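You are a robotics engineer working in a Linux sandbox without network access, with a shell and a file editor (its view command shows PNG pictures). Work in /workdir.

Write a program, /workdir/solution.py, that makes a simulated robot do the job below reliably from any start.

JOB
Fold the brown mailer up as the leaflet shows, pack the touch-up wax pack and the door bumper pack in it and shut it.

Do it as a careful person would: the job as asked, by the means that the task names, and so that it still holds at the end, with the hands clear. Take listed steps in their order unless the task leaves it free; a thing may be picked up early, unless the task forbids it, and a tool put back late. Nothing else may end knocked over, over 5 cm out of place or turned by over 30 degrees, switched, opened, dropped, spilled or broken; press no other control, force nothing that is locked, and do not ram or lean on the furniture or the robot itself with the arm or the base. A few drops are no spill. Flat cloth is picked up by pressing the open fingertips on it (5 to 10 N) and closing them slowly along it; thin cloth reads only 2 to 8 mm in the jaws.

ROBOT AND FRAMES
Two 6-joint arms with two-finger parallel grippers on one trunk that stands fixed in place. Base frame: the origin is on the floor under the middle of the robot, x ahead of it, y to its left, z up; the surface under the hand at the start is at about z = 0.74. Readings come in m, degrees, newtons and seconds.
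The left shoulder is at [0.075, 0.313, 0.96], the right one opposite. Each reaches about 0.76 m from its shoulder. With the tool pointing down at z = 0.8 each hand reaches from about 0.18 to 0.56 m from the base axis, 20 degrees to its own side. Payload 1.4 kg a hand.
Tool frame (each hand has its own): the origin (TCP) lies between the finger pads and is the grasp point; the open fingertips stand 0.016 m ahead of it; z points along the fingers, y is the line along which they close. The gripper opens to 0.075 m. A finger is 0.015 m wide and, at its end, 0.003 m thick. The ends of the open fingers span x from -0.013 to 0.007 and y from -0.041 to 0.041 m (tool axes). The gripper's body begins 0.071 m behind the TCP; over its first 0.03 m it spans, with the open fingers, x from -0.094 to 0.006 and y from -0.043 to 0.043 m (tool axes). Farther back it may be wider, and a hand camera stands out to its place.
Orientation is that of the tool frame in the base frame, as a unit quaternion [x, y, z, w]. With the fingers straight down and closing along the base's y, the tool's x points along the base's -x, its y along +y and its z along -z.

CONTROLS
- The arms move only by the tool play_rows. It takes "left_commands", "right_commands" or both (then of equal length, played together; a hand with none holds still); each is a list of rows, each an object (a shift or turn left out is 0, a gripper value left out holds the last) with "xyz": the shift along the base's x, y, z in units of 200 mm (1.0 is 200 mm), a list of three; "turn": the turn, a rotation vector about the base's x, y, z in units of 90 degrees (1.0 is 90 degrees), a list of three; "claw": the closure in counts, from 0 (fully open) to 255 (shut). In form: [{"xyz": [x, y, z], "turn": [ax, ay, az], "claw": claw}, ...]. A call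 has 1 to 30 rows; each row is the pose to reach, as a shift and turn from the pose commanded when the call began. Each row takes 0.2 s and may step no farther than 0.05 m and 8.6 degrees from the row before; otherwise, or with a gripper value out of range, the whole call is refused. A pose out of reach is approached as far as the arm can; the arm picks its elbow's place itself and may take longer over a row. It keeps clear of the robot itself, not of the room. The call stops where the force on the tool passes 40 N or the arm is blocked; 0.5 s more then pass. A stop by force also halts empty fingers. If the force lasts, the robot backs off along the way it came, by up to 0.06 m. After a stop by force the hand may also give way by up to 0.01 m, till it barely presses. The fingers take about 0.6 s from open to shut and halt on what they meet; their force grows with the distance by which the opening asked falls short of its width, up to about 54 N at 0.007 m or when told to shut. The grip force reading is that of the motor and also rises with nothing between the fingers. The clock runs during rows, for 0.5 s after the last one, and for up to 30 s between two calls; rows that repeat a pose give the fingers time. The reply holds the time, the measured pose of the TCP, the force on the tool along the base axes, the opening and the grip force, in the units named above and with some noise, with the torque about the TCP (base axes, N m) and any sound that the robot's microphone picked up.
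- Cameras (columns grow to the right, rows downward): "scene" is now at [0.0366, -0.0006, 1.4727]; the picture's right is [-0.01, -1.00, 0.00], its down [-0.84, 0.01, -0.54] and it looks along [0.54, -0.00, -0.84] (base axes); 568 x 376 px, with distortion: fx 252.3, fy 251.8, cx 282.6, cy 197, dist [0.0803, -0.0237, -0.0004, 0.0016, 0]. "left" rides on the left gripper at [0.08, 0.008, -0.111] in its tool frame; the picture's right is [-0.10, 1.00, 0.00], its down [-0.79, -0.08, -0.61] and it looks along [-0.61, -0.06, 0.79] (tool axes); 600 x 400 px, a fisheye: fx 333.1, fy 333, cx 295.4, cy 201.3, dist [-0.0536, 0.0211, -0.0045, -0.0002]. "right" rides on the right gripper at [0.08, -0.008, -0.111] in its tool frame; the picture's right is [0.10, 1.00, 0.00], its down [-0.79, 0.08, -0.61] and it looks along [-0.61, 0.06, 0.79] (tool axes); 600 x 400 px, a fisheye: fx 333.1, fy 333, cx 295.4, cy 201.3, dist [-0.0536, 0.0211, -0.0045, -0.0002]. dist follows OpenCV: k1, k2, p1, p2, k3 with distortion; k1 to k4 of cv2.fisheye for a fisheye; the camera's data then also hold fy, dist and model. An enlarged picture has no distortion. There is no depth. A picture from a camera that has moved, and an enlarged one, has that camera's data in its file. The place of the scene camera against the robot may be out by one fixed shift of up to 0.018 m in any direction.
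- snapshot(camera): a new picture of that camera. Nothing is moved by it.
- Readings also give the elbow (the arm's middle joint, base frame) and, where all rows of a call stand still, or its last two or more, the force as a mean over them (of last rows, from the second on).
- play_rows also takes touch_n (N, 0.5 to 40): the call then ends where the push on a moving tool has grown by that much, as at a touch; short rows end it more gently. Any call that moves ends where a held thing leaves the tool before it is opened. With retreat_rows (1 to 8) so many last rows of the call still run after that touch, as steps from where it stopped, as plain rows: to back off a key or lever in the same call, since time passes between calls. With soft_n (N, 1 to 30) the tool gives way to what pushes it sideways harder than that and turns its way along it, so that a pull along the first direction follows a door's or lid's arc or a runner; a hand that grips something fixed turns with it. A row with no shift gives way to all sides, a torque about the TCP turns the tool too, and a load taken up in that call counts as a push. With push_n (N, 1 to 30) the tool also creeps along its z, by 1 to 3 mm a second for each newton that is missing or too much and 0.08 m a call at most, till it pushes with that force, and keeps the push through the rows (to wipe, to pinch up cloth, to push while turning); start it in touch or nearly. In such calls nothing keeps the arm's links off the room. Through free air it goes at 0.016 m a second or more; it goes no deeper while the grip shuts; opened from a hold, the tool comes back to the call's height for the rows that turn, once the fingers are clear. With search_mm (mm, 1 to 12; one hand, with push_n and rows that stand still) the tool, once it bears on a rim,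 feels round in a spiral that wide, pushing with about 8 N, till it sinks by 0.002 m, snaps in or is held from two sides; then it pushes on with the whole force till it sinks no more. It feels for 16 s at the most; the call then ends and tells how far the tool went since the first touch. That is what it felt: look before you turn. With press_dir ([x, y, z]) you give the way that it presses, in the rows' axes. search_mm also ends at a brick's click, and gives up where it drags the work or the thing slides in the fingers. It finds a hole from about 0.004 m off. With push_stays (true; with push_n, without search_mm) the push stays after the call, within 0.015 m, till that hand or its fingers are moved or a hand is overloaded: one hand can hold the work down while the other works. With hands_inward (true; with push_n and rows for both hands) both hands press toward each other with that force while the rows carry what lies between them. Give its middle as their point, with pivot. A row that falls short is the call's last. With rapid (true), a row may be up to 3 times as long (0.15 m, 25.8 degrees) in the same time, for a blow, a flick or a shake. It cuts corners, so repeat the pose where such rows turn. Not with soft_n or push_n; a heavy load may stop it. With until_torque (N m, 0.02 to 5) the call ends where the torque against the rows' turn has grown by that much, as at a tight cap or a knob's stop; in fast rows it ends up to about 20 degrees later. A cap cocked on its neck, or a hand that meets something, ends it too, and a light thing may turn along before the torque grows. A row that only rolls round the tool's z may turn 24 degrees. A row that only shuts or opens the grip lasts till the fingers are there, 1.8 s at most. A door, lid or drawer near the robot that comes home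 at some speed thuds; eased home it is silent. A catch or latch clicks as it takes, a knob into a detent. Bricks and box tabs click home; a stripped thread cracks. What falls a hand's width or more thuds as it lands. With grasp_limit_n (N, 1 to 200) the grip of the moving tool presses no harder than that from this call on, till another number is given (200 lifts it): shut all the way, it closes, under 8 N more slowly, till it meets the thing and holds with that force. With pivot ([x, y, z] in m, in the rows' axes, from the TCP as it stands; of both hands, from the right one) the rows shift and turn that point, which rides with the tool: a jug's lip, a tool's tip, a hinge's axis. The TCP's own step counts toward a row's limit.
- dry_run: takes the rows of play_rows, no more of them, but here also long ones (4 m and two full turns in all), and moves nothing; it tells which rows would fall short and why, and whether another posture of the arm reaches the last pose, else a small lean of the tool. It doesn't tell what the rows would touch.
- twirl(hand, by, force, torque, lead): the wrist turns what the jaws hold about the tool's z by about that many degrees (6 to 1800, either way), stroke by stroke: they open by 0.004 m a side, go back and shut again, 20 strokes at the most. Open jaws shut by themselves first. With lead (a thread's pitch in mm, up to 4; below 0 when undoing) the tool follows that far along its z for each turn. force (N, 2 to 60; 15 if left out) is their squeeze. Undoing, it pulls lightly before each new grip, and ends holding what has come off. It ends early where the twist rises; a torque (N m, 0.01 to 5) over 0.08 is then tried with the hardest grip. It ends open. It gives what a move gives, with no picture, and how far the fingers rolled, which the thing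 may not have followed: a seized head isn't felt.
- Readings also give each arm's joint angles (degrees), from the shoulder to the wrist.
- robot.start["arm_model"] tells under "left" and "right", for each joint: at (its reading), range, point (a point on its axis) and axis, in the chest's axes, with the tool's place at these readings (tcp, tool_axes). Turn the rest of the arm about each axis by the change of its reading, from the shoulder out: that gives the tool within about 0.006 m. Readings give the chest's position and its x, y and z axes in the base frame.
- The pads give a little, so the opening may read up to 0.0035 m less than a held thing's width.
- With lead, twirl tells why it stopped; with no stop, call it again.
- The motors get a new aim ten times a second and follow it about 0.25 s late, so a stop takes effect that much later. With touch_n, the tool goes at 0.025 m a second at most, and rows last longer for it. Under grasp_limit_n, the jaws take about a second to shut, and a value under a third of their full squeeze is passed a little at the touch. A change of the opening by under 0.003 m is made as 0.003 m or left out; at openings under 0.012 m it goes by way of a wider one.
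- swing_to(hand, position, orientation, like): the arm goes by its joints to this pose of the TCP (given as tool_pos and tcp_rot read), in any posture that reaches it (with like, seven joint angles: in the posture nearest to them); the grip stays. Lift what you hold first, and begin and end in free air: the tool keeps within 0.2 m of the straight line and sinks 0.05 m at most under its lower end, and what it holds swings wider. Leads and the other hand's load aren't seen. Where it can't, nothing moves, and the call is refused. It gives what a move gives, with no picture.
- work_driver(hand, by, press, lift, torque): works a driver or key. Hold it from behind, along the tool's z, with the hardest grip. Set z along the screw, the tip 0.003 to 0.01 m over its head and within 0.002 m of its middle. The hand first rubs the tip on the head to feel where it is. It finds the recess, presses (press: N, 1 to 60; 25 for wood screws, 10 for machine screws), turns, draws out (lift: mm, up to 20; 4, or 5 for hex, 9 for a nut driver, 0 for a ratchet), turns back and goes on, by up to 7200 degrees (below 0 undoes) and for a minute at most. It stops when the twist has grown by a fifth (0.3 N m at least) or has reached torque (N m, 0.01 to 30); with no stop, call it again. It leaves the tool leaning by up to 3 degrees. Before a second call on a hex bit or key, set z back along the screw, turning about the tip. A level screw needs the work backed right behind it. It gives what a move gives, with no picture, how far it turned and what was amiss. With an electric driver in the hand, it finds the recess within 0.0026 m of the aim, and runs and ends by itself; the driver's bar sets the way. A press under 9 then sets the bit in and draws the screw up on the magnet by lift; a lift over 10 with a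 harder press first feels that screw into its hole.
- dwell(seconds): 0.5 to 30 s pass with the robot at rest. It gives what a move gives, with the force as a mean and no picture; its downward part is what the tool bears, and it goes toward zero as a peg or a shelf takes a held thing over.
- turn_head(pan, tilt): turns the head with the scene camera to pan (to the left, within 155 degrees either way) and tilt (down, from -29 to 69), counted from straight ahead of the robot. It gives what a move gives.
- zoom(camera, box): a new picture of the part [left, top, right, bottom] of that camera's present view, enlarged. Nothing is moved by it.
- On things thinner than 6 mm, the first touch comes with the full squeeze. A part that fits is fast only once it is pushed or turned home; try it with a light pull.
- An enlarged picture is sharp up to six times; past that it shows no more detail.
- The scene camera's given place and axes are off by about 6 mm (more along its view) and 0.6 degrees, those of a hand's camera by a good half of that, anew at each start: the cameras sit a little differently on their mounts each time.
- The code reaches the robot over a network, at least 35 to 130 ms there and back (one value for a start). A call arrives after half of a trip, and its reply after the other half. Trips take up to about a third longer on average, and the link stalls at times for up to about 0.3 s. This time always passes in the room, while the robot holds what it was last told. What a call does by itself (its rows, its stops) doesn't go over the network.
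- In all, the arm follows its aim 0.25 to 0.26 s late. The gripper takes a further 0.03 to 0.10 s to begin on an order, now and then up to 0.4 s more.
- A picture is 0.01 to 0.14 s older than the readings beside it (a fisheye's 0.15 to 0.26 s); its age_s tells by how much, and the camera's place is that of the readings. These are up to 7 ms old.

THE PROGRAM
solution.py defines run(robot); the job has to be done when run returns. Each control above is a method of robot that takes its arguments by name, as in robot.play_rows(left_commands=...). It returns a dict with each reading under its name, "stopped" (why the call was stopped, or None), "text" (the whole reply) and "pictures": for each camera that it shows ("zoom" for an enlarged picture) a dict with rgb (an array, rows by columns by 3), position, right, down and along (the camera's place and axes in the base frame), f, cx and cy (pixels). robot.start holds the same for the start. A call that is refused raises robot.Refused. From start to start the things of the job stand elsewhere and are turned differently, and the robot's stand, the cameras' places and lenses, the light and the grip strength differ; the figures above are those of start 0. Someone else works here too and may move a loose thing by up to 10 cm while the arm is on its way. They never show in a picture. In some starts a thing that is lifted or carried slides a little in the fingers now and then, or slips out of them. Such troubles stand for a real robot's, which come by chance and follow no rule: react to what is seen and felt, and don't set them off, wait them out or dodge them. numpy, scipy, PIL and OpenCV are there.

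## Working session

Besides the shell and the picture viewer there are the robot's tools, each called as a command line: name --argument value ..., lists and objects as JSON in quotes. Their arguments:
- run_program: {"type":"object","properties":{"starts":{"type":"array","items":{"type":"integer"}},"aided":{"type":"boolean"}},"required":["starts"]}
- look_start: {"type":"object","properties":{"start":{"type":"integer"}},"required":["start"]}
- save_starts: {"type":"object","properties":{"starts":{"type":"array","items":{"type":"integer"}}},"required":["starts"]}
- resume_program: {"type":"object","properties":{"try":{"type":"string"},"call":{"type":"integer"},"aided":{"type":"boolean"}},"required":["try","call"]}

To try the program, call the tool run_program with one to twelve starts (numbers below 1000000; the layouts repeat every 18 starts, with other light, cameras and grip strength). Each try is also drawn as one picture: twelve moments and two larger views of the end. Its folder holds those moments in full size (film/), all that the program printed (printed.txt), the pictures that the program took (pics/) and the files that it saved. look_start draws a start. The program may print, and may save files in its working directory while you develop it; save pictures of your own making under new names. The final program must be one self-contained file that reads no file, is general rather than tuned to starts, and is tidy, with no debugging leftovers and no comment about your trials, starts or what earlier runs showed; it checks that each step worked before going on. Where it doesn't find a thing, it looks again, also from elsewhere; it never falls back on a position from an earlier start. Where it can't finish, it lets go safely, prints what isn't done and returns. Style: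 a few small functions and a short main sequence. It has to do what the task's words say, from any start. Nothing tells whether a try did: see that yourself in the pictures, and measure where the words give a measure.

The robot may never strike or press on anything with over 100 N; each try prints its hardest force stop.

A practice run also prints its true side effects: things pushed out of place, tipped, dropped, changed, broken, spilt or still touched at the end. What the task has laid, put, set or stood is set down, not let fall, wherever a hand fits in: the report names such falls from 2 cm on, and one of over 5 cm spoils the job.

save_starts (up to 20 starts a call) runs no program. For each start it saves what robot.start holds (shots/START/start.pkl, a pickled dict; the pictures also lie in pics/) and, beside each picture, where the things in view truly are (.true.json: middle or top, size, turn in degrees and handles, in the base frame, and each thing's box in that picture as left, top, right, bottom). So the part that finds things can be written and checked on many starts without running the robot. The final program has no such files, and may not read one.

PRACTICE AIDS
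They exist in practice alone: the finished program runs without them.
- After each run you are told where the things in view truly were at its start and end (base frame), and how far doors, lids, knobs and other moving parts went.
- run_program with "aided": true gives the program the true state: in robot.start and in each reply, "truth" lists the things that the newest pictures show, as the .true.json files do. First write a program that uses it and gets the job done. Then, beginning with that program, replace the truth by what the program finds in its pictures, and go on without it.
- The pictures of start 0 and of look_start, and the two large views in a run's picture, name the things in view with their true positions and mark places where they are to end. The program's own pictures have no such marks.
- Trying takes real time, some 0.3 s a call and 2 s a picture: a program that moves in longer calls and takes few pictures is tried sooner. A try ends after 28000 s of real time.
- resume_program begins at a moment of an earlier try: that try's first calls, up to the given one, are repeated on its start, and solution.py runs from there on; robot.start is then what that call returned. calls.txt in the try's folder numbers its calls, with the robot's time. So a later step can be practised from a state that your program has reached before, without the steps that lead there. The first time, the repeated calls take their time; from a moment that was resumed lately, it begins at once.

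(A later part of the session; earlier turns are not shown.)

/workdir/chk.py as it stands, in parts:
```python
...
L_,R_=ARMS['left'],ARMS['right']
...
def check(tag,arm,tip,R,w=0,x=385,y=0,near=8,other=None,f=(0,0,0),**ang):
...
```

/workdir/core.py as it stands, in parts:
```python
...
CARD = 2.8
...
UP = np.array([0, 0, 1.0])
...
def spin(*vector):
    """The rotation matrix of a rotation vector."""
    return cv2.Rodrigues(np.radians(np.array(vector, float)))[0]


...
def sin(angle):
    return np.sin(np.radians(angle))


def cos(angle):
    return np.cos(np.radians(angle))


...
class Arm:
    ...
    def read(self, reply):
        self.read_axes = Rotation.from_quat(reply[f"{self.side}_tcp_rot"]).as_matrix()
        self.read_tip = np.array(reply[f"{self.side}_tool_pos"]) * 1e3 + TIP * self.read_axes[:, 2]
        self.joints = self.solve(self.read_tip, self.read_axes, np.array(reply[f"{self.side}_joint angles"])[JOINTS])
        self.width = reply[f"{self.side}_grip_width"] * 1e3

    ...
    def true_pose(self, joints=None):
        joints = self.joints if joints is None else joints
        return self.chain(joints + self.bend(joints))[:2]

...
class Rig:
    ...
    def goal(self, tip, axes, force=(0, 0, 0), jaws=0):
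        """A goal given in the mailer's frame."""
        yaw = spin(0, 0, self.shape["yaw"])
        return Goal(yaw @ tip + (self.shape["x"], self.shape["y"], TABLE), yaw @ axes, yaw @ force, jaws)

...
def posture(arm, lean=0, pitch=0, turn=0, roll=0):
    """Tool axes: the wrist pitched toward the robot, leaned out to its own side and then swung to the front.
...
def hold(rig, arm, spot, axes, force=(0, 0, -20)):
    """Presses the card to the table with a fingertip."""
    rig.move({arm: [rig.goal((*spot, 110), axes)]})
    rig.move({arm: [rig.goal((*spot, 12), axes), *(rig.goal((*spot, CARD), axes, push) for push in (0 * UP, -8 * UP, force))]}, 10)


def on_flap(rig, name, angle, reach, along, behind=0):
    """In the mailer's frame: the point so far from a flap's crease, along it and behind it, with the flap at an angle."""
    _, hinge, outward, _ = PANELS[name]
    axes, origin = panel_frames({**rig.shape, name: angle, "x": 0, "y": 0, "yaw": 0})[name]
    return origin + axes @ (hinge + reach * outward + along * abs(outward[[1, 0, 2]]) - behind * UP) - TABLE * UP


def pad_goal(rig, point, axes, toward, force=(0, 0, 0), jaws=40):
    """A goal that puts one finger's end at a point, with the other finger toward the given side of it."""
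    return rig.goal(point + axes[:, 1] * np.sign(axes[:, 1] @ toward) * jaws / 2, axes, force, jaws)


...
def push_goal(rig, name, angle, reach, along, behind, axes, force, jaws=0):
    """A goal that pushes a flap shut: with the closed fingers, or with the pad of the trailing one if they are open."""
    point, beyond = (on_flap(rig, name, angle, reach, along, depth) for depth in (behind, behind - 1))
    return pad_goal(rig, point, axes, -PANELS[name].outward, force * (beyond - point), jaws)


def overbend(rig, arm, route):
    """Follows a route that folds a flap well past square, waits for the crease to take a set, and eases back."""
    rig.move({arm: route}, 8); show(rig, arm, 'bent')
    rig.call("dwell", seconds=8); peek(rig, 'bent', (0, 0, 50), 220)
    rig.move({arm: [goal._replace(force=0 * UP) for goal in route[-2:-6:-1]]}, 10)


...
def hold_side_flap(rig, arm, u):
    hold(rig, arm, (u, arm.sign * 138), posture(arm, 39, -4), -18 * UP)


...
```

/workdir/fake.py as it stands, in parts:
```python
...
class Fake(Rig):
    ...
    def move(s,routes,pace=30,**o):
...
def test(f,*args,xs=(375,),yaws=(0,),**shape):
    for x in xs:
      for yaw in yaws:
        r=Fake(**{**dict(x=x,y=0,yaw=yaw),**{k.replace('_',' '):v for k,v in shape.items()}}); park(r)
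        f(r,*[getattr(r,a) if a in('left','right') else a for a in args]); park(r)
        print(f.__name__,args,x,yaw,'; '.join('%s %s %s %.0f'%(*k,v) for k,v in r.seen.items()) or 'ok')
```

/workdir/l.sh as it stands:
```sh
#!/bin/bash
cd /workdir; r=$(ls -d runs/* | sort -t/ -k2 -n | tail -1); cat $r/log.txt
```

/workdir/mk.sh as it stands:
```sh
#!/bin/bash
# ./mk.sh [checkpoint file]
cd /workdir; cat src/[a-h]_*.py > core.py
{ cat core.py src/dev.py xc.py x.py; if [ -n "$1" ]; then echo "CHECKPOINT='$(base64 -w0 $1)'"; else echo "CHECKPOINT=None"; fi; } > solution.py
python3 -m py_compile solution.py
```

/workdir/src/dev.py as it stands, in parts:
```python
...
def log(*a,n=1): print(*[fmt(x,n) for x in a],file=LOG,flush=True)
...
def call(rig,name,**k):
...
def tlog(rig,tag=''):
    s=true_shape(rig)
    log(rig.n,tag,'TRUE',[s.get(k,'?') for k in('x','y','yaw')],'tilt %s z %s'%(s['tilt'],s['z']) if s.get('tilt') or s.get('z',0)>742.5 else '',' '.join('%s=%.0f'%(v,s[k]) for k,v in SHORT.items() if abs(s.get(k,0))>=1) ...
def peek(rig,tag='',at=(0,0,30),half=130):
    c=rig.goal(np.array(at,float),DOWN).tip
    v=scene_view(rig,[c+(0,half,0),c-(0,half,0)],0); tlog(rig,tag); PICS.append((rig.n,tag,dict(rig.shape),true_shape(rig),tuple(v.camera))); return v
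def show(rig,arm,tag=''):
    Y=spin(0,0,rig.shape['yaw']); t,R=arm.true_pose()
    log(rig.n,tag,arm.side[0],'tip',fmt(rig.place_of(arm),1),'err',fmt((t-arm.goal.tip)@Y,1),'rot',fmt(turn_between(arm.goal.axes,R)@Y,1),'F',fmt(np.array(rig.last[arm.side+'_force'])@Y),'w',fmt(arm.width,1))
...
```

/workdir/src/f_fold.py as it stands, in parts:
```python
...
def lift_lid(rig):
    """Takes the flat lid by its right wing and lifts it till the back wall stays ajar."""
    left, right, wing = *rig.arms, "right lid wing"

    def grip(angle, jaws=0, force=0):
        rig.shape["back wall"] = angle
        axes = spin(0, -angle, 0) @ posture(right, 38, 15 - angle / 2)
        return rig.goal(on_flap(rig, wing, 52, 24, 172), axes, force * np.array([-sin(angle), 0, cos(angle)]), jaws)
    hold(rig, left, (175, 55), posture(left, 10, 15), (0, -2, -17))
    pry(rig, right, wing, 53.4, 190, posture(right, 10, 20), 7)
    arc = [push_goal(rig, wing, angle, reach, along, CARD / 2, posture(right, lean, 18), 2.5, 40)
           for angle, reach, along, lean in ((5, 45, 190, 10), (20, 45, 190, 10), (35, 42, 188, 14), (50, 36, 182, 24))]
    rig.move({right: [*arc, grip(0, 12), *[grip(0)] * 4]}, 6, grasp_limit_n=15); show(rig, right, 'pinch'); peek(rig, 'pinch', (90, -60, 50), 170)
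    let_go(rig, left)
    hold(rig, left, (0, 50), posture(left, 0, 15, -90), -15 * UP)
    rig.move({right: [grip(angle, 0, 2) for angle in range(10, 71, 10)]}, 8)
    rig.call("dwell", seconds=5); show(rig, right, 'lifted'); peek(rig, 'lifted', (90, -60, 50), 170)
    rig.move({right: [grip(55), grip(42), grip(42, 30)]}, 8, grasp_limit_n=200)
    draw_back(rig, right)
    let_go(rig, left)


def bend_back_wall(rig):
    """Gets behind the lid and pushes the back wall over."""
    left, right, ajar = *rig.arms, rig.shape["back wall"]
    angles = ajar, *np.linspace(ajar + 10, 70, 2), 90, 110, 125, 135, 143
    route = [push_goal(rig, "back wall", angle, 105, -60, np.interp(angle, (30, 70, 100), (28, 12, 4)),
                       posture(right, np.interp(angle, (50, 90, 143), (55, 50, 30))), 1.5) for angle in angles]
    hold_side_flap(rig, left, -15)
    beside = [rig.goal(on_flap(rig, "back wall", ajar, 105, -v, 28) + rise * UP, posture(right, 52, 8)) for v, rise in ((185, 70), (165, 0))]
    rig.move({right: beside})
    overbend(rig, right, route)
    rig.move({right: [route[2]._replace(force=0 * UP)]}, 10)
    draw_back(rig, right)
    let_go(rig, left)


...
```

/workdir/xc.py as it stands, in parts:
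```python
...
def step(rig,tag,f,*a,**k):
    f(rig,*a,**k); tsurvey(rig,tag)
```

```bash
cd /workdir; python3 - <<'E'
s=open('src/f_fold.py').read()
s=s.replace("posture(right, 38, 15 - angle / 2)","posture(right, 38, 15 - 0.55 * angle)")
s=s.replace("hold(rig, left, (0, 50), posture(left, 0, 15, -90), -15 * UP)","hold(rig, left, (-35, 62), posture(left, 38, roll=90), -13 * UP)")
s=s.replace("for angle in range(10, 71, 10)]}, 8)","for angle in range(12, 97, 12)]}, 8)")
s=s.replace("[grip(55), grip(42), grip(42, 30)]","[grip(80), grip(65), grip(58), grip(58, 30)]")
i=s.index('    angles = ajar,'); j=s.index('    overbend(rig, right, route)')
s=s[:i]+'''
    def behind(angle, gap, lean, v=-52, force=1.5):
        return push_goal(rig, "back wall", angle, 102, v, gap, posture(right, lean, 4), force)
    hold_side_flap(rig, left, -15)
    beside = behind(ajar, 55, 55, -175, 0)
    rig.move({right: [beside._replace(tip=beside.tip + (0, -20, 60)), beside]})
    rig.move({right: [behind(ajar, 55, 55, force=0)]}, 15); show(rig, right, 'under'); peek(rig, 'under', (90, -60, 50), 170)
    route = [behind(*stage) for stage in ((52, 28, 55), (70, 15, 55), (90, 7, 52), (110, 4, 45), (125, 3, 40), (135, 3, 35), (143, 3, 30))
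             if stage[0] > ajar]
'''+s[j:]
s=s.replace("""    rig.move({right: [route[2]._replace(force=0 * UP)]}, 10)
""","""    rig.move({right: [behind(70, 20, 55, force=0)]}, 10)
""")
open('src/f_fold.py','w').write(s)
E
cat > x.py <<'E'
def experiment(rig):
    L,R=rig.arms; step(rig,'s3',slide,x=335,y=0,yaw=-1)
    step(rig,'lid',lift_lid); step(rig,'back',bend_back_wall); step(rig,'s4',slide,x=395,y=0,yaw=0); step(rig,'front',bend_front_wall)
    step(rig,'rears',fold_ears,R); step(rig,'lears',fold_ears,L)
E
./mk.sh runs/034_start11/ck_s2.pkl; cat > d4.py <<'E'
from fake import *
X=dict(xs=(295,355),yaws=(-5,5))
test(lift_lid,**X); test(bend_back_wall,back_wall=42,**X)
E
python3 d4.py
```

```text
lift_lid () 295 -5 lift_lid:788 r stand -1
lift_lid () 295 5 ok
lift_lid () 355 -5 lift_lid:781/hold:694 l j3 -2
lift_lid () 355 5 ok
bend_back_wall () 295 -5 ok
bend_back_wall () 295 5 bend_back_wall:801/hold_side_flap:768/hold:695 l stand -9; bend_back_wall:810/let_go:688 l stand -7
bend_back_wall () 355 -5 ok
bend_back_wall () 355 5 bend_back_wall:803 r j3 -13; bend_back_wall:804 r j3 -0
```

resume_program --try "034_start11" --call 67 --aided true

```text
start 11: the program ran to its end; ended at 334 s after 99 calls; force stops 1, the hardest at 43 N; side effects: care box right roll is still touched; care box left side is still touched; picture: runs/036_start11/film.png
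truly, at the start (base frame, m): brown mailer middle [0.404, -0.057, 0.741], turned -54.0 degrees; touch-up wax pack middle [0.473, 0.249, 0.749], turned 162.0 degrees; brown mailer inside top [0.407, -0.055, 0.743], turned -54.0 degrees; door bumper pack middle [0.513, -0.408, 0.749], turned 157.0 degrees; black bar pull middle [0.531, 0.65, 0.825], turned -95.0 degrees; cabinet hinge carton middle [0.37, 0.73, 0.832], turned 180.0 degrees; brown mailer right front ear middle [0.402, -0.201, 0.741], turned to -0.0 degrees (shut 90.0, open 0.0); brown mailer left lid wing middle [0.482, 0.131, 0.741], turned to 0.0 degrees (shut 90.0, open 0.0); brown mailer left inner wall middle [0.289, 0.099, 0.741], turned to 0.0 degrees (shut 90.0, open 0.0)
truly, at the end (base frame, m): brown mailer middle [0.372, 0.007, 0.742], turned -96.0 degrees; touch-up wax pack middle [0.475, 0.251, 0.749], turned 161.0 degrees; brown mailer inside top [0.376, 0.006, 0.743], turned -96.0 degrees; door bumper pack middle [0.513, -0.408, 0.749], turned 157.0 degrees; brown mailer left wall top middle [0.39, 0.166, 0.742], turned to 0.8 degrees (shut 90.0, open 0.0); brown mailer right wall top middle [0.354, -0.152, 0.741], turned to -0.1 degrees (shut 90.0, open 0.0); brown mailer left outer wall middle [0.386, 0.131, 0.742], turned to 0.0 degrees (shut 90.0, open 0.0); brown mailer right inner wall middle [0.35, -0.186, 0.742], turned to 0.6 degrees (shut 90.0, open 0.0); brown mailer right outer wall middle [0.358, -0.117, 0.742], turned to 0.0 degrees (shut 90.0, open 0.0); brown mailer left inner wall middle [0.394, 0.2, 0.742], turned to 0.1 degrees (shut 90.0, open 0.0); brown mailer right back ear middle [0.428, -0.115, 0.769], turned to 7.3 degrees (shut 90.0, open 0.0); brown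 mailer left front ear middle [0.299, 0.131, 0.742], turned to 1.3 degrees (shut 90.0, open 0.0); brown mailer left back ear middle [0.457, 0.113, 0.767], turned to -0.8 degrees (shut 90.0, open 0.0); brown mailer right front ear middle [0.273, -0.098, 0.742], turned to 0.0 degrees (shut 90.0, open 0.0); brown mailer right lid wing middle [0.469, -0.107, 0.848], turned to 28.0 degrees (shut 90.0, open 0.0); brown mailer left lid wing middle [0.502, 0.098, 0.842], turned to 0.1 degrees (shut 90.0, open 0.0)
truly, parts that move: brown mailer right front ear turns from 90 (shut) to 0 (open) degrees: -0 at the start, -0 to -0 on the way, 0 at the end; brown mailer left lid wing turns from 90 (shut) to 0 (open) degrees: 0 at the start, 0 to 0.1 on the way, 0.1 at the end; brown mailer left inner wall turns from 90 (shut) to 0 (open) degrees: 0 at the start, 0 to 0.1 on the way, 0.1 at the end; brown mailer front wall turns from 90 (shut) to 0 (open) degrees: 0 at the start, 0 to 0 on the way, 0 at the end; brown mailer right inner wall turns from 90 (shut) to 0 (open) degrees: 0 at the start, 0 to 0.6 on the way, 0.6 at the end; brown mailer right wall top turns from 90 (shut) to 0 (open) degrees: 0 at the start, -0.1 to 0 on the way, -0.1 at the end; brown mailer right outer wall turns from 90 (shut) to 0 (open) degrees: -0 at the start, -0 to 0.1 on the way, 0 at the end; brown mailer left wall top turns from 90 (shut) to 0 (open) degrees: 0 at the start, -0.1 to 0.8 on the way, 0.8 at the end
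```

```bash
cd /workdir; ./l.sh | cut -c1-200
```

```text
76 s3 TRUE 356 11 1  
CHECKPOINT s3 call 76
pry right lid wing table -1.1 -6.0 -1.7 2.9
  miss -4.3 4.1 2.0
   20 1.9 1.7 10.5
   28 1.9 3.3 16.0
   36 2.0 4.1 18.5
   44 2.0 5.2 21.2
   52 1.8 8.6 27.4
87 pry r tip 187.5 -103.1 32.2 err -2.5 -10.2 -9.1 rot -2.2 0.9 -0.3 F 0 -8 1 w 40.7
88 bite r tip 185.1 -113.8 3.6 err -4.9 2.2 1.2 rot -0.3 0.7 0.4 F -6 -4 4 w 40.1
89 pinch r tip 179.9 -101.4 25.4 err 7.9 -4.3 5.1 rot 0.6 -1.4 -0.8 F -1 -1 3 w 2.7
90 pinch TRUE 356 10 1  rw=51
96 lifted r tip 35.1 -100.5 123.6 err 9.3 -3.4 9.4 rot 2.6 -1.0 -3.3 F 5 -3 1 w 3.2
97 lifted TRUE 356 10 2 tilt 1 z 743.0 B=78 L=10 rw=58
105 lid TRUE 357 10 3  B=37
CHECKPOINT lid call 105
109 under r tip 168.2 -52.6 13.9 err -3.0 -0.6 -4.7 rot 0.0 0.5 0.0 F 3 -1 -1 w 0.0
110 under TRUE 357 10 3  B=37 rw=32
112 bent r tip -18.7 -49.3 68.5 err 4.3 2.7 3.3 rot 0.8 -0.6 -0.3 F 3 0 2 w 0.0
114 bent TRUE 356 10 2  B=138 lfe=1 lbe=-6 rbe=-6 L=8 rw=32
123 back TRUE 356 9 2  lfe=1 rw=32
CHECKPOINT back call 123
132 s4 TRUE 398 12 2  lfe=1 rw=32
CHECKPOINT s4 call 132
pry front wall table 4.8 -4.7 -3.4 8.8
  miss 3.4 -6.1 1.9
   20 48.1 17.1 39.4
139 pry r tip -47.3 -26.8 49.9 err 45.0 11.2 21.4 rot 2.9 -9.4 -2.2 F -1 1 -3 w 40.1
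140 bite r tip -108.4 -45.9 8.5 err -9.1 -7.9 0.2 rot -1.6 2.1 -0.3 F -5 -3 10 w 40.3
141 pried TRUE 402 13 4  B=77 lfe=1 lbe=-1
145 bent r tip 3.9 -43.1 35.7 err -0.0 -5.1 -4.3 rot -1.0 -0.0 -0.6 F -3 -3 2 w 40.1
147 bent TRUE 401 13 4  B=77 lfe=1 lbe=-1 rbe=-1 rw=32
155 front TRUE 401 13 5  lfe=1 rw=32
CHECKPOINT front call 155
160 bent r tip 96.7 -95.4 47.0 err 28.3 -35.6 5.6 rot -3.6 -4.0 -6.7 F 0 -10 5 w 0.0
162 bent TRUE 401 13 5  B=51 lfe=1 lbe=-1 rbe=18 L=-2 rw=42
166 play_rows stopped in row 5 (right hand): the force on the tool passed its limit at 43 N (the readings are from after the stop); the commanded pose is now the measured one ['stops so far: 1, the ha
ep(rig,'lears',fold_ears,L)
    ~~~~^^^^^^^^^^^^^^^^^^^^^^^^^
  File "solution.py", line 922, in step
    f(rig,*a,**k); tsurvey(rig,tag)
    ~^^^^^^^^^^^^
  File "solution.py", line 834, in fold_ears
    enter(rig, arm, route[0], 60)
    ~~~~~^^^^^^^^^^^^^^^^^^^^^^^^
  File "solution.py", line 764, in enter
    rig.move({arm: [goal]}, 12)
    ~~~~~~~~^^^^^^^^^^^^^^^^^^^
  File "solution.py", line 452, in move
    raise Trouble(f"a move was cut short ({reply['stopped'] or 'out of reach'})")
<run_path>.Trouble: a move was cut short (stopped in row 5 (right hand): the force on the tool passed its limit at 43 N (the readings are from after the stop); the commanded pose is now the measured o
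```

```bash
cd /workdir
cat > x.py <<'E'
def experiment(rig):
    L,R=rig.arms; rig.shape['back wall']=79; F='front wall'; U=np.array([1.,0,0])
    hold(rig,L,(-28,62),posture(L,40,7),(-2,0,-19))
    ax=posture(R,-10,8,-90); edge=on_flap(rig,F,0,62.4,-45,CARD/2)
    def pad(p,f=(0,0,0)): return pad_goal(rig,p,ax,U,np.array(f,float))
    def st(tag,*g,pace=6):
        rig.move({R:list(g)},pace); show(rig,R,tag); rig.call('zoom',camera='right',box=[190,190,400,330])
    rig.move({R:[pad(edge-12*U+70*UP)]})
    st('above',pad(edge-12*U+12*UP))
    st('feel',pad(edge-12*U-4*UP,-4*UP))
    edge[2]+=(R.true_pose()[0]-R.goal.tip)[2]-4; log(edge)
    st('land',pad(edge-9*U+10*UP),pad(edge-9*U,-2.5*UP))
    st('edge',pad(edge,6*U-2.5*UP))
    st('edge9',pad(edge,9*U-2.5*UP))
    for a in 2,6,12,20:
        rad,ris=cos(a)*U-sin(a)*UP,sin(a)*U+cos(a)*UP
        st('a%d'%a,pad(edge+62.4*(U-rad)+4*rad,9*(rad+min(.4,a/40)*ris)),pace=4)
E
./mk.sh runs/036_start11/ck_s4.pkl
```

```text
(no output)
```

resume_program --try "036_start11" --call 132

```text
start 11: the program ran to its end; ended at 265 s after 21 calls; force stops 0; side effects: care box is still touched; picture: runs/037_start11/film.png
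truly, at the start (base frame, m): brown mailer middle [0.404, -0.057, 0.741], turned -54.0 degrees; touch-up wax pack middle [0.473, 0.249, 0.749], turned 162.0 degrees; brown mailer inside top [0.407, -0.055, 0.743], turned -54.0 degrees; door bumper pack middle [0.513, -0.408, 0.749], turned 157.0 degrees; black bar pull middle [0.531, 0.65, 0.825], turned -95.0 degrees; cabinet hinge carton middle [0.37, 0.73, 0.832], turned 180.0 degrees; brown mailer right front ear middle [0.402, -0.201, 0.741], turned to -0.0 degrees (shut 90.0, open 0.0); brown mailer left lid wing middle [0.482, 0.131, 0.741], turned to 0.0 degrees (shut 90.0, open 0.0); brown mailer left inner wall middle [0.289, 0.099, 0.741], turned to 0.0 degrees (shut 90.0, open 0.0)
truly, at the end (base frame, m): brown mailer middle [0.409, 0.017, 0.741], turned -81.0 degrees; touch-up wax pack middle [0.475, 0.252, 0.749], turned 160.0 degrees; brown mailer inside top [0.413, 0.018, 0.743], turned -81.0 degrees; door bumper pack middle [0.513, -0.408, 0.749], turned 157.0 degrees; brown mailer left outer wall middle [0.389, 0.141, 0.742], turned to 0.0 degrees (shut 90.0, open 0.0); brown mailer left front ear middle [0.305, 0.117, 0.742], turned to 1.3 degrees (shut 90.0, open 0.0); brown mailer front wall middle [0.322, 0.003, 0.741], turned to 0.0 degrees (shut 90.0, open 0.0); brown mailer left wall top middle [0.383, 0.175, 0.742], turned to -0.1 degrees (shut 90.0, open 0.0); brown mailer left back ear middle [0.453, 0.141, 0.771], turned to -1.1 degrees (shut 90.0, open 0.0); brown mailer right front ear middle [0.342, -0.11, 0.742], turned to 0.0 degrees (shut 90.0, open 0.0); brown mailer back wall middle [0.472, 0.028, 0.772], turned to 76.5 degrees (shut 90.0, open 0.0); brown mailer right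 outer wall middle [0.429, -0.106, 0.742], turned to 0.1 degrees (shut 90.0, open 0.0); brown mailer left inner wall middle [0.377, 0.209, 0.742], turned to 0.1 degrees (shut 90.0, open 0.0); brown mailer right back ear middle [0.491, -0.086, 0.771], turned to -1.1 degrees (shut 90.0, open 0.0); brown mailer right wall top middle [0.435, -0.14, 0.742], turned to -0.0 degrees (shut 90.0, open 0.0); brown mailer lid middle [0.491, 0.031, 0.856], turned to 0.8 degrees (shut 90.0, open 0.0)
truly, parts that move: brown mailer right front ear turns from 90 (shut) to 0 (open) degrees: -0 at the start, -0 to -0 on the way, 0 at the end; brown mailer left lid wing turns from 90 (shut) to 0 (open) degrees: 0 at the start, 0 to 0.1 on the way, 0.1 at the end; brown mailer left inner wall turns from 90 (shut) to 0 (open) degrees: 0 at the start, 0 to 0.1 on the way, 0.1 at the end; brown mailer right inner wall turns from 90 (shut) to 0 (open) degrees: 0 at the start, 0 to 0 on the way, 0 at the end; brown mailer right wall top turns from 90 (shut) to 0 (open) degrees: -0 at the start, -0.1 to -0 on the way, -0 at the end; brown mailer left wall top turns from 90 (shut) to 0 (open) degrees: -0 at the start, -0.1 to 0.4 on the way, -0.1 at the end; brown mailer right outer wall turns from 90 (shut) to 0 (open) degrees: -0 at the start, -0 to 0.1 on the way, 0.1 at the end; brown mailer left front ear turns from 90 (shut) to 0 (open) degrees: 0 at the start, 0 to 1.4 on the way, 1.3 at the end
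```

```bash
cd /workdir; ./l.sh | cut -c1-200; python3 tools.py last 3 480 -9:
```

```text
136 above r tip -112.6 -45.8 14.6 err -1.3 -0.8 -0.9 rot -0.2 -0.0 0.4 F 0 -1 2 w 40.1
138 feel r tip -116.2 -49.3 6.3 err -4.9 -4.3 6.8 rot -1.0 0.6 0.4 F -2 -3 14 w 39.9
-119.0 -45.0 2.8
140 land r tip -110.2 -47.4 7.3 err -1.9 -2.4 1.0 rot -0.3 0.5 -0.1 F 0 1 8 w 40.1
142 edge r tip -95.1 -49.1 8.6 err 4.3 -4.1 2.3 rot -0.8 -1.1 -0.3 F -9 -4 6 w 40.5
144 edge9 r tip -84.5 -50.2 9.7 err 14.8 -5.2 3.4 rot -0.7 -2.6 -0.6 F -7 -2 3 w 40.5
146 a2 r tip -52.8 -35.1 21.9 err 42.4 9.9 13.6 rot 1.7 -8.4 -1.4 F -0 0 -1 w 40.1
148 a6 r tip -42.4 -31.2 32.2 err 52.6 13.8 19.8 rot 2.8 -10.9 -1.7 F -0 1 -4 w 40.1
150 a12 r tip -38.0 -30.0 40.7 err 56.0 15.0 22.3 rot 3.1 -11.8 -1.7 F 0 -0 -2 w 40.1
152 a20 r tip -34.6 -31.3 48.3 err 57.2 13.7 22.0 rot 3.2 -11.9 -1.9 F -0 0 -2 w 40.1
runs/037_start11 9
```

View /workdir/tmp/a.png

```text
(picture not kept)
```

```bash
cd /workdir
cat > d3.py <<'E'
from chk import *
for tip,p in ((-28,50,3),(42,10,0)),((-30,40,3),(45,12,0)),((-35,30,3),(45,12,0)):
  for q in (-10,8,-90),(-20,20,-90):
    check(str(p),L_,tip,posture(L_,*p),B=82,near=15,other=(R_,(-100,-26,5),posture(R_,*q),40),f=(-3,0,-19),x=388)
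E
python3 d3.py
cat > x.py <<'E'
def experiment(rig):
    L,R=rig.arms; rig.shape['back wall']=79; F='front wall'; U=np.array([1.,0,0])
    hold(rig,L,(-30,45),posture(L,44,10),(-2,0,-19))
    def miss(): return (R.true_pose()[0]-R.goal.tip)@spin(0,0,rig.shape['yaw'])
    for lean,pitch,N,D in (-10,8,6,5),(-20,20,6,5):
        ax=posture(R,lean,pitch,-90); edge=on_flap(rig,F,0,62.4,-28,CARD/2); log('---',lean,pitch,N,D)
        def pad(p,f=(0,0,0)): return pad_goal(rig,p,ax,U,np.array(f,float))
        def st(tag,*g,pace=6,pic=True):
            rig.move({R:list(g)},pace); show(rig,R,tag)
            if pic: rig.call('zoom',camera='right',box=[270,190,390,270]); tlog(rig)
        rig.move({R:[pad(edge-12*U+40*UP)]})
        st('feel',pad(edge-12*U+12*UP),pad(edge-12*U-2*UP,-3*UP),pic=False)
        edge[2]+=miss()[2]-2
        st('touch',pad(edge-7*U+8*UP),pad(edge-7*U,-2*UP),pad(edge+4*U,3*U-2*UP))
        st('load',pad(edge+4*U,3*U-D*UP),pad(edge+4*U,N*U-D*UP))
        edge=edge+4*U+miss()*(1,0,0)
        for tag,dz,fz in ('f0',0,0),('z2',2,.7),('z5',5,1.2),('z10',10,1.8),('z20',20,2):
            st(tag,pad(edge+dz*UP+dz*dz/125*U,N*U+fz*UP),pace=2)
            if miss()[0]>20: break
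        else: return
        rig.move({R:[pad(edge+40*UP)]})
E
./mk.sh runs/036_start11/ck_s4.pkl
```

```text
(42, 10, 0) [-28  50   3] | floor:fin4 tip0, lbe:fin11 rail15, lw:fin15 m513, OTHER rail-fin- 29 | low 37 j5 55 
(42, 10, 0) [-28  50   3] | floor:fin4 tip0, lbe:fin11 rail15, lw:fin15 m513, OTHER rail-fin- 60 | low 37 j5 55 
(45, 12, 0) [-30  40   3] | floor:fin3 tip0, OTHER rail-fin- 22, STAND cam x194 z804 | low 32 j5 54 
(45, 12, 0) [-30  40   3] | floor:fin3 tip0, OTHER rail-fin- 53, STAND cam x194 z804 | low 32 j5 54 
(45, 12, 0) [-35  30   3] | floor:fin3 tip0, F:fin14 tip14, OTHER rail-fin- 13, STAND cam x189 z803, LEAD 101 20 | low 32 j5 55 
(45, 12, 0) [-35  30   3] | floor:fin3 tip0, F:fin14 tip14, OTHER rail-fin- 44, STAND cam x189 z803, LEAD 101 20 | low 32 j5 55 
```

resume_program --try "036_start11" --call 132 --aided true

```text
start 11: the program ran to its end; ended at 277 s after 28 calls; force stops 0; side effects: care box is still touched; picture: runs/038_start11/film.png
truly, at the start (base frame, m): brown mailer middle [0.404, -0.057, 0.741], turned -54.0 degrees; touch-up wax pack middle [0.473, 0.249, 0.749], turned 162.0 degrees; brown mailer inside top [0.407, -0.055, 0.743], turned -54.0 degrees; door bumper pack middle [0.513, -0.408, 0.749], turned 157.0 degrees; black bar pull middle [0.531, 0.65, 0.825], turned -95.0 degrees; cabinet hinge carton middle [0.37, 0.73, 0.832], turned 180.0 degrees; brown mailer right front ear middle [0.402, -0.201, 0.741], turned to -0.0 degrees (shut 90.0, open 0.0); brown mailer left lid wing middle [0.482, 0.131, 0.741], turned to 0.0 degrees (shut 90.0, open 0.0); brown mailer left inner wall middle [0.289, 0.099, 0.741], turned to 0.0 degrees (shut 90.0, open 0.0)
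truly, at the end (base frame, m): brown mailer middle [0.399, 0.011, 0.741], turned -88.0 degrees; touch-up wax pack middle [0.474, 0.25, 0.749], turned 161.0 degrees; brown mailer inside top [0.403, 0.011, 0.743], turned -88.0 degrees; door bumper pack middle [0.513, -0.408, 0.749], turned 157.0 degrees; brown mailer front wall middle [0.312, 0.007, 0.742], turned to 0.2 degrees (shut 90.0, open 0.0); brown mailer left front ear middle [0.308, 0.122, 0.742], turned to 1.3 degrees (shut 90.0, open 0.0); brown mailer left outer wall middle [0.394, 0.135, 0.742], turned to 0.2 degrees (shut 90.0, open 0.0); brown mailer right front ear middle [0.318, -0.108, 0.742], turned to 0.0 degrees (shut 90.0, open 0.0); brown mailer left wall top middle [0.393, 0.17, 0.742], turned to -0.1 degrees (shut 90.0, open 0.0); brown mailer left back ear middle [0.458, 0.128, 0.771], turned to -1.0 degrees (shut 90.0, open 0.0); brown mailer back wall middle [0.463, 0.013, 0.772], turned to 76.7 degrees (shut 90.0, open 0.0); brown mailer left inner wall middle [0.391, 0.204, 0.742], turned to 0.1 degrees (shut 90.0, open 0.0); brown mailer right outer wall middle [0.405, -0.114, 0.742], turned to 0.1 degrees (shut 90.0, open 0.0); brown mailer left lid wing middle [0.478, 0.119, 0.857], turned to 0.1 degrees (shut 90.0, open 0.0); brown mailer lid middle [0.482, 0.014, 0.856], turned to 0.8 degrees (shut 90.0, open 0.0); brown mailer right wall top middle [0.406, -0.149, 0.742], turned to -0.1 degrees (shut 90.0, open 0.0)
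truly, parts that move: brown mailer right front ear turns from 90 (shut) to 0 (open) degrees: -0 at the start, -0 to -0 on the way, 0 at the end; brown mailer left lid wing turns from 90 (shut) to 0 (open) degrees: 0 at the start, 0 to 0.1 on the way, 0.1 at the end; brown mailer left inner wall turns from 90 (shut) to 0 (open) degrees: 0 at the start, 0 to 0.1 on the way, 0.1 at the end; brown mailer right inner wall turns from 90 (shut) to 0 (open) degrees: 0 at the start, 0 to 0 on the way, 0 at the end; brown mailer right wall top turns from 90 (shut) to 0 (open) degrees: -0.1 at the start, -0.1 to -0.1 on the way, -0.1 at the end; brown mailer left wall top turns from 90 (shut) to 0 (open) degrees: -0.1 at the start, -0.1 to -0.1 on the way, -0.1 at the end; brown mailer left front ear turns from 90 (shut) to 0 (open) degrees: 1.3 at the start, 1.3 to 1.3 on the way, 1.3 at the end; brown mailer right lid wing turns from 90 (shut) to 0 (open) degrees: 32 at the start, 32 to 32 on the way, 32 at the end
```

```bash
cd /workdir; ./l.sh | cut -c1-200; python3 tools.py last 4 330 -8:
```

```text
--- -10 8 6 5
136 feel r tip -115.3 -32.1 6.8 err -4.0 -4.1 5.3 rot -0.7 0.4 0.3 F -1 -2 10 w 39.9
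137 touch r tip -96.4 -30.8 7.5 err -1.1 -2.8 0.7 rot -0.5 0.3 0.0 F -5 -3 3 w 40.3
138  TRUE 399 11 2  B=77 lfe=1 lbe=-1
139 load r tip -95.4 -31.5 7.5 err -0.1 -3.5 0.7 rot -0.6 0.1 -0.1 F -7 1 6 w 40.5
140  TRUE 399 11 2  B=77 lfe=1 lbe=-1
141 f0 r tip -94.3 -31.6 8.2 err 1.1 -3.6 1.4 rot -0.7 0.1 -0.1 F -7 -2 2 w 40.5
142  TRUE 399 11 2  B=77 lfe=1 lbe=-1
143 z2 r tip -93.2 -31.5 9.4 err 2.2 -3.5 0.6 rot -0.7 -0.1 -0.1 F -5 -1 -3 w 40.5
144  TRUE 399 11 2  B=77 lfe=1 lbe=-1
145 z5 r tip -93.3 -31.8 10.0 err 1.9 -3.8 -1.7 rot -0.8 -0.0 -0.1 F -5 1 -3 w 40.5
146  TRUE 399 11 2  B=77 lfe=1 lbe=-1
147 z10 r tip -92.5 -31.6 15.6 err 2.1 -3.6 -1.2 rot -0.8 -0.0 -0.1 F -4 2 -4 w 40.5
148  TRUE 399 11 2  F=5 B=77 lfe=1 lbe=-1
149 z20 r tip -56.3 -16.3 41.9 err 35.9 11.7 15.1 rot 2.4 -7.5 -1.1 F -0 1 -2 w 40.1
150  TRUE 399 11 2  B=77 lfe=1 lbe=-1 rbe=-1
--- -20 20 6 5
153 feel r tip -115.8 -31.9 12.5 err -3.6 -3.9 7.6 rot -0.9 0.1 0.1 F -1 -3 18 w 39.9
154 touch r tip -108.0 -32.5 12.5 err -11.8 -4.5 0.0 rot -1.3 2.3 0.3 F -10 -5 11 w 40.5
155  TRUE 399 11 2  B=77 lfe=1 lbe=-1
156 load r tip -107.8 -33.3 12.1 err -11.6 -5.3 -0.4 rot -1.3 2.6 0.3 F -10 -2 13 w 40.5
157  TRUE 399 11 2  B=77 lfe=1 lbe=-1
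158 f0 r tip -77.2 -24.4 29.2 err 30.7 3.6 16.8 rot 1.5 -6.8 -2.9 F 3 2 -1 w 40.1
159  TRUE 399 11 2  B=77 lfe=1 lbe=-1
runs/038_start11 8
```

View /workdir/tmp/a.png

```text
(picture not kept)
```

```bash
cd /workdir
cat > x.py <<'E'
def experiment(rig):
    L,R=rig.arms; rig.shape['back wall']=79; F='front wall'; U=np.array([1.,0,0])
    hold(rig,L,(-28,30),posture(L,45,11),(-4,0,-19))
    def miss(): return (R.true_pose()[0]-R.goal.tip)@spin(0,0,rig.shape['yaw'])
    for lean,pitch,N,D in (-9,18,8,4),(-9,18,10,4),(-9,18,12,4):
        ax=posture(R,lean,pitch,-90); edge=on_flap(rig,F,0,62.4,-26,CARD/2); log('---',lean,pitch,N,D)
        def pad(p,f=(0,0,0)): return pad_goal(rig,p,ax,U,np.array(f,float))
        def st(tag,*g,pace=6,pic=True):
            rig.move({R:list(g)},pace); show(rig,R,tag)
            if pic: rig.call('zoom',camera='right',box=[270,190,390,270]); tlog(rig)
        rig.move({R:[pad(edge-12*U+40*UP)]})
        st('feel',pad(edge-12*U+12*UP),pad(edge-12*U-2*UP,-3*UP),pic=False)
        edge[2]+=miss()[2]-2
        st('load',pad(edge-6*U+8*UP),pad(edge-6*U,-2*UP),pad(edge+4*U,3*U-2*UP),pad(edge+4*U,N*U-D*UP))
        edge=edge+4*U+miss()*(1,0,0)
        for a in 8,16,24,32:
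            rad,ris=cos(a)*U-sin(a)*UP,sin(a)*U+cos(a)*UP
            st('a%d'%a,pad(edge+62.4*(U-rad),N*rad+2*ris),pace=3)
            if miss()[0]>20: break
        else: return
        rig.move({R:[pad(edge+50*UP)]})
E
./mk.sh runs/036_start11/ck_s4.pkl
```

```text
(no output)
```

resume_program --try "036_start11" --call 132 --aided true

```text
start 11: the program ran to its end; ended at 284 s after 29 calls; force stops 0; side effects: care box is still touched; picture: runs/039_start11/film.png
truly, at the start (base frame, m): brown mailer middle [0.404, -0.057, 0.741], turned -54.0 degrees; touch-up wax pack middle [0.473, 0.249, 0.749], turned 162.0 degrees; brown mailer inside top [0.407, -0.055, 0.743], turned -54.0 degrees; door bumper pack middle [0.513, -0.408, 0.749], turned 157.0 degrees; black bar pull middle [0.531, 0.65, 0.825], turned -95.0 degrees; cabinet hinge carton middle [0.37, 0.73, 0.832], turned 180.0 degrees; brown mailer right front ear middle [0.402, -0.201, 0.741], turned to -0.0 degrees (shut 90.0, open 0.0); brown mailer left lid wing middle [0.482, 0.131, 0.741], turned to 0.0 degrees (shut 90.0, open 0.0); brown mailer left inner wall middle [0.289, 0.099, 0.741], turned to 0.0 degrees (shut 90.0, open 0.0)
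truly, at the end (base frame, m): brown mailer middle [0.413, 0.019, 0.741], turned -80.0 degrees; touch-up wax pack middle [0.475, 0.253, 0.749], turned 159.0 degrees; brown mailer inside top [0.416, 0.02, 0.743], turned -80.0 degrees; door bumper pack middle [0.513, -0.408, 0.749], turned 157.0 degrees; brown mailer front wall middle [0.326, 0.004, 0.741], turned to 0.0 degrees (shut 90.0, open 0.0); brown mailer left outer wall middle [0.391, 0.142, 0.742], turned to 0.1 degrees (shut 90.0, open 0.0); brown mailer left front ear middle [0.307, 0.117, 0.742], turned to 1.2 degrees (shut 90.0, open 0.0); brown mailer back wall middle [0.475, 0.03, 0.772], turned to 76.5 degrees (shut 90.0, open 0.0); brown mailer right front ear middle [0.348, -0.109, 0.742], turned to 0.0 degrees (shut 90.0, open 0.0); brown mailer left back ear middle [0.455, 0.144, 0.771], turned to -1.0 degrees (shut 90.0, open 0.0); brown mailer left wall top middle [0.384, 0.177, 0.742], turned to -0.1 degrees (shut 90.0, open 0.0); brown mailer left inner wall middle [0.378, 0.21, 0.742], turned to 0.1 degrees (shut 90.0, open 0.0); brown mailer right outer wall middle [0.435, -0.104, 0.742], turned to 0.1 degrees (shut 90.0, open 0.0); brown mailer lid middle [0.495, 0.034, 0.856], turned to 0.8 degrees (shut 90.0, open 0.0); brown mailer left lid wing middle [0.476, 0.137, 0.857], turned to 0.1 degrees (shut 90.0, open 0.0); brown mailer right wall top middle [0.441, -0.138, 0.742], turned to -0.1 degrees (shut 90.0, open 0.0)
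truly, parts that move: brown mailer right front ear turns from 90 (shut) to 0 (open) degrees: -0 at the start, -0 to -0 on the way, 0 at the end; brown mailer left lid wing turns from 90 (shut) to 0 (open) degrees: 0 at the start, 0 to 0.1 on the way, 0.1 at the end; brown mailer left inner wall turns from 90 (shut) to 0 (open) degrees: 0 at the start, 0 to 0.1 on the way, 0.1 at the end; brown mailer right inner wall turns from 90 (shut) to 0 (open) degrees: 0 at the start, 0 to 0 on the way, 0 at the end; brown mailer right wall top turns from 90 (shut) to 0 (open) degrees: -0.1 at the start, -0.1 to -0.1 on the way, -0.1 at the end; brown mailer left wall top turns from 90 (shut) to 0 (open) degrees: -0.1 at the start, -0.1 to -0.1 on the way, -0.1 at the end; brown mailer left front ear turns from 90 (shut) to 0 (open) degrees: 1.3 at the start, 1.2 to 1.3 on the way, 1.2 at the end; brown mailer right lid wing turns from 90 (shut) to 0 (open) degrees: 32 at the start, 31.9 to 32 on the way, 31.9 at the end
```

```bash
cd /workdir; ./l.sh | cut -c1-200
```

```text
--- -9 18 8 4
136 feel r tip -115.4 -29.6 7.3 err -4.2 -3.6 6.2 rot -0.6 0.6 -0.1 F -0 -0 15 w 39.9
137 load r tip -93.8 -32.0 8.5 err 1.4 -6.0 1.2 rot -1.0 -0.1 -0.2 F -12 -5 6 w 40.7
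138  TRUE 399 11 2  B=77 lfe=1 lbe=-1
139 a8 r tip -91.5 -32.4 13.0 err 1.7 -6.4 -3.0 rot -1.1 -0.3 -0.3 F -9 -1 -4 w 40.7
140  TRUE 400 11 3  F=2 B=77 lfe=1 lbe=-1
141 a16 r tip -47.5 -21.4 40.9 err 43.9 4.6 16.4 rot 2.1 -8.7 -2.3 F -1 -2 -2 w 40.1
142  TRUE 401 12 3  B=77 lfe=1 lbe=-1 rbe=-1
--- -9 18 10 4
145 feel r tip -115.5 -30.2 7.4 err -4.2 -4.2 6.3 rot -0.8 0.5 -0.3 F -1 -2 13 w 40.1
146 load r tip -91.5 -32.8 8.7 err 3.8 -6.8 1.3 rot -1.4 -0.6 -0.5 F -12 -4 9 w 40.7
147  TRUE 401 12 3  B=77 lfe=1 lbe=-1
148 a8 r tip -85.1 -34.8 13.3 err 5.8 -8.8 -2.8 rot -1.7 -1.0 -0.7 F -8 -2 -4 w 40.7
149  TRUE 404 14 5  F=2 B=77 lfe=1 lbe=-1
150 a16 r tip -82.3 -36.2 19.7 err 6.7 -10.2 -4.9 rot -1.6 -1.1 -0.9 F -8 -1 -4 w 40.7
151  TRUE 406 15 6  F=8 B=77 lfe=1 lbe=-1
152 a24 r tip -31.0 -21.8 52.4 err 55.1 4.2 19.6 rot 1.5 -11.1 -3.0 F 1 2 -0 w 40.1
153  TRUE 406 15 6  B=77 lfe=1 lbe=-1 rbe=-1 rw=32
--- -9 18 12 4
156 feel r tip -115.0 -30.6 7.4 err -3.8 -4.6 6.3 rot -0.6 0.5 -0.3 F -2 -3 14 w 39.9
157 load r tip -81.8 -35.2 9.9 err 13.4 -9.2 2.5 rot -1.8 -2.5 -1.0 F -11 -4 8 w 40.7
158  TRUE 408 16 7  B=77 lfe=1 lbe=-1
159 a8 r tip -6.5 -13.9 48.7 err 74.7 12.1 32.6 rot 3.4 -15.5 -3.7 F -0 1 -3 w 40.1
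160  TRUE 413 19 10  B=76 lfe=1 lbe=-1 rbe=-1 rw=32
```

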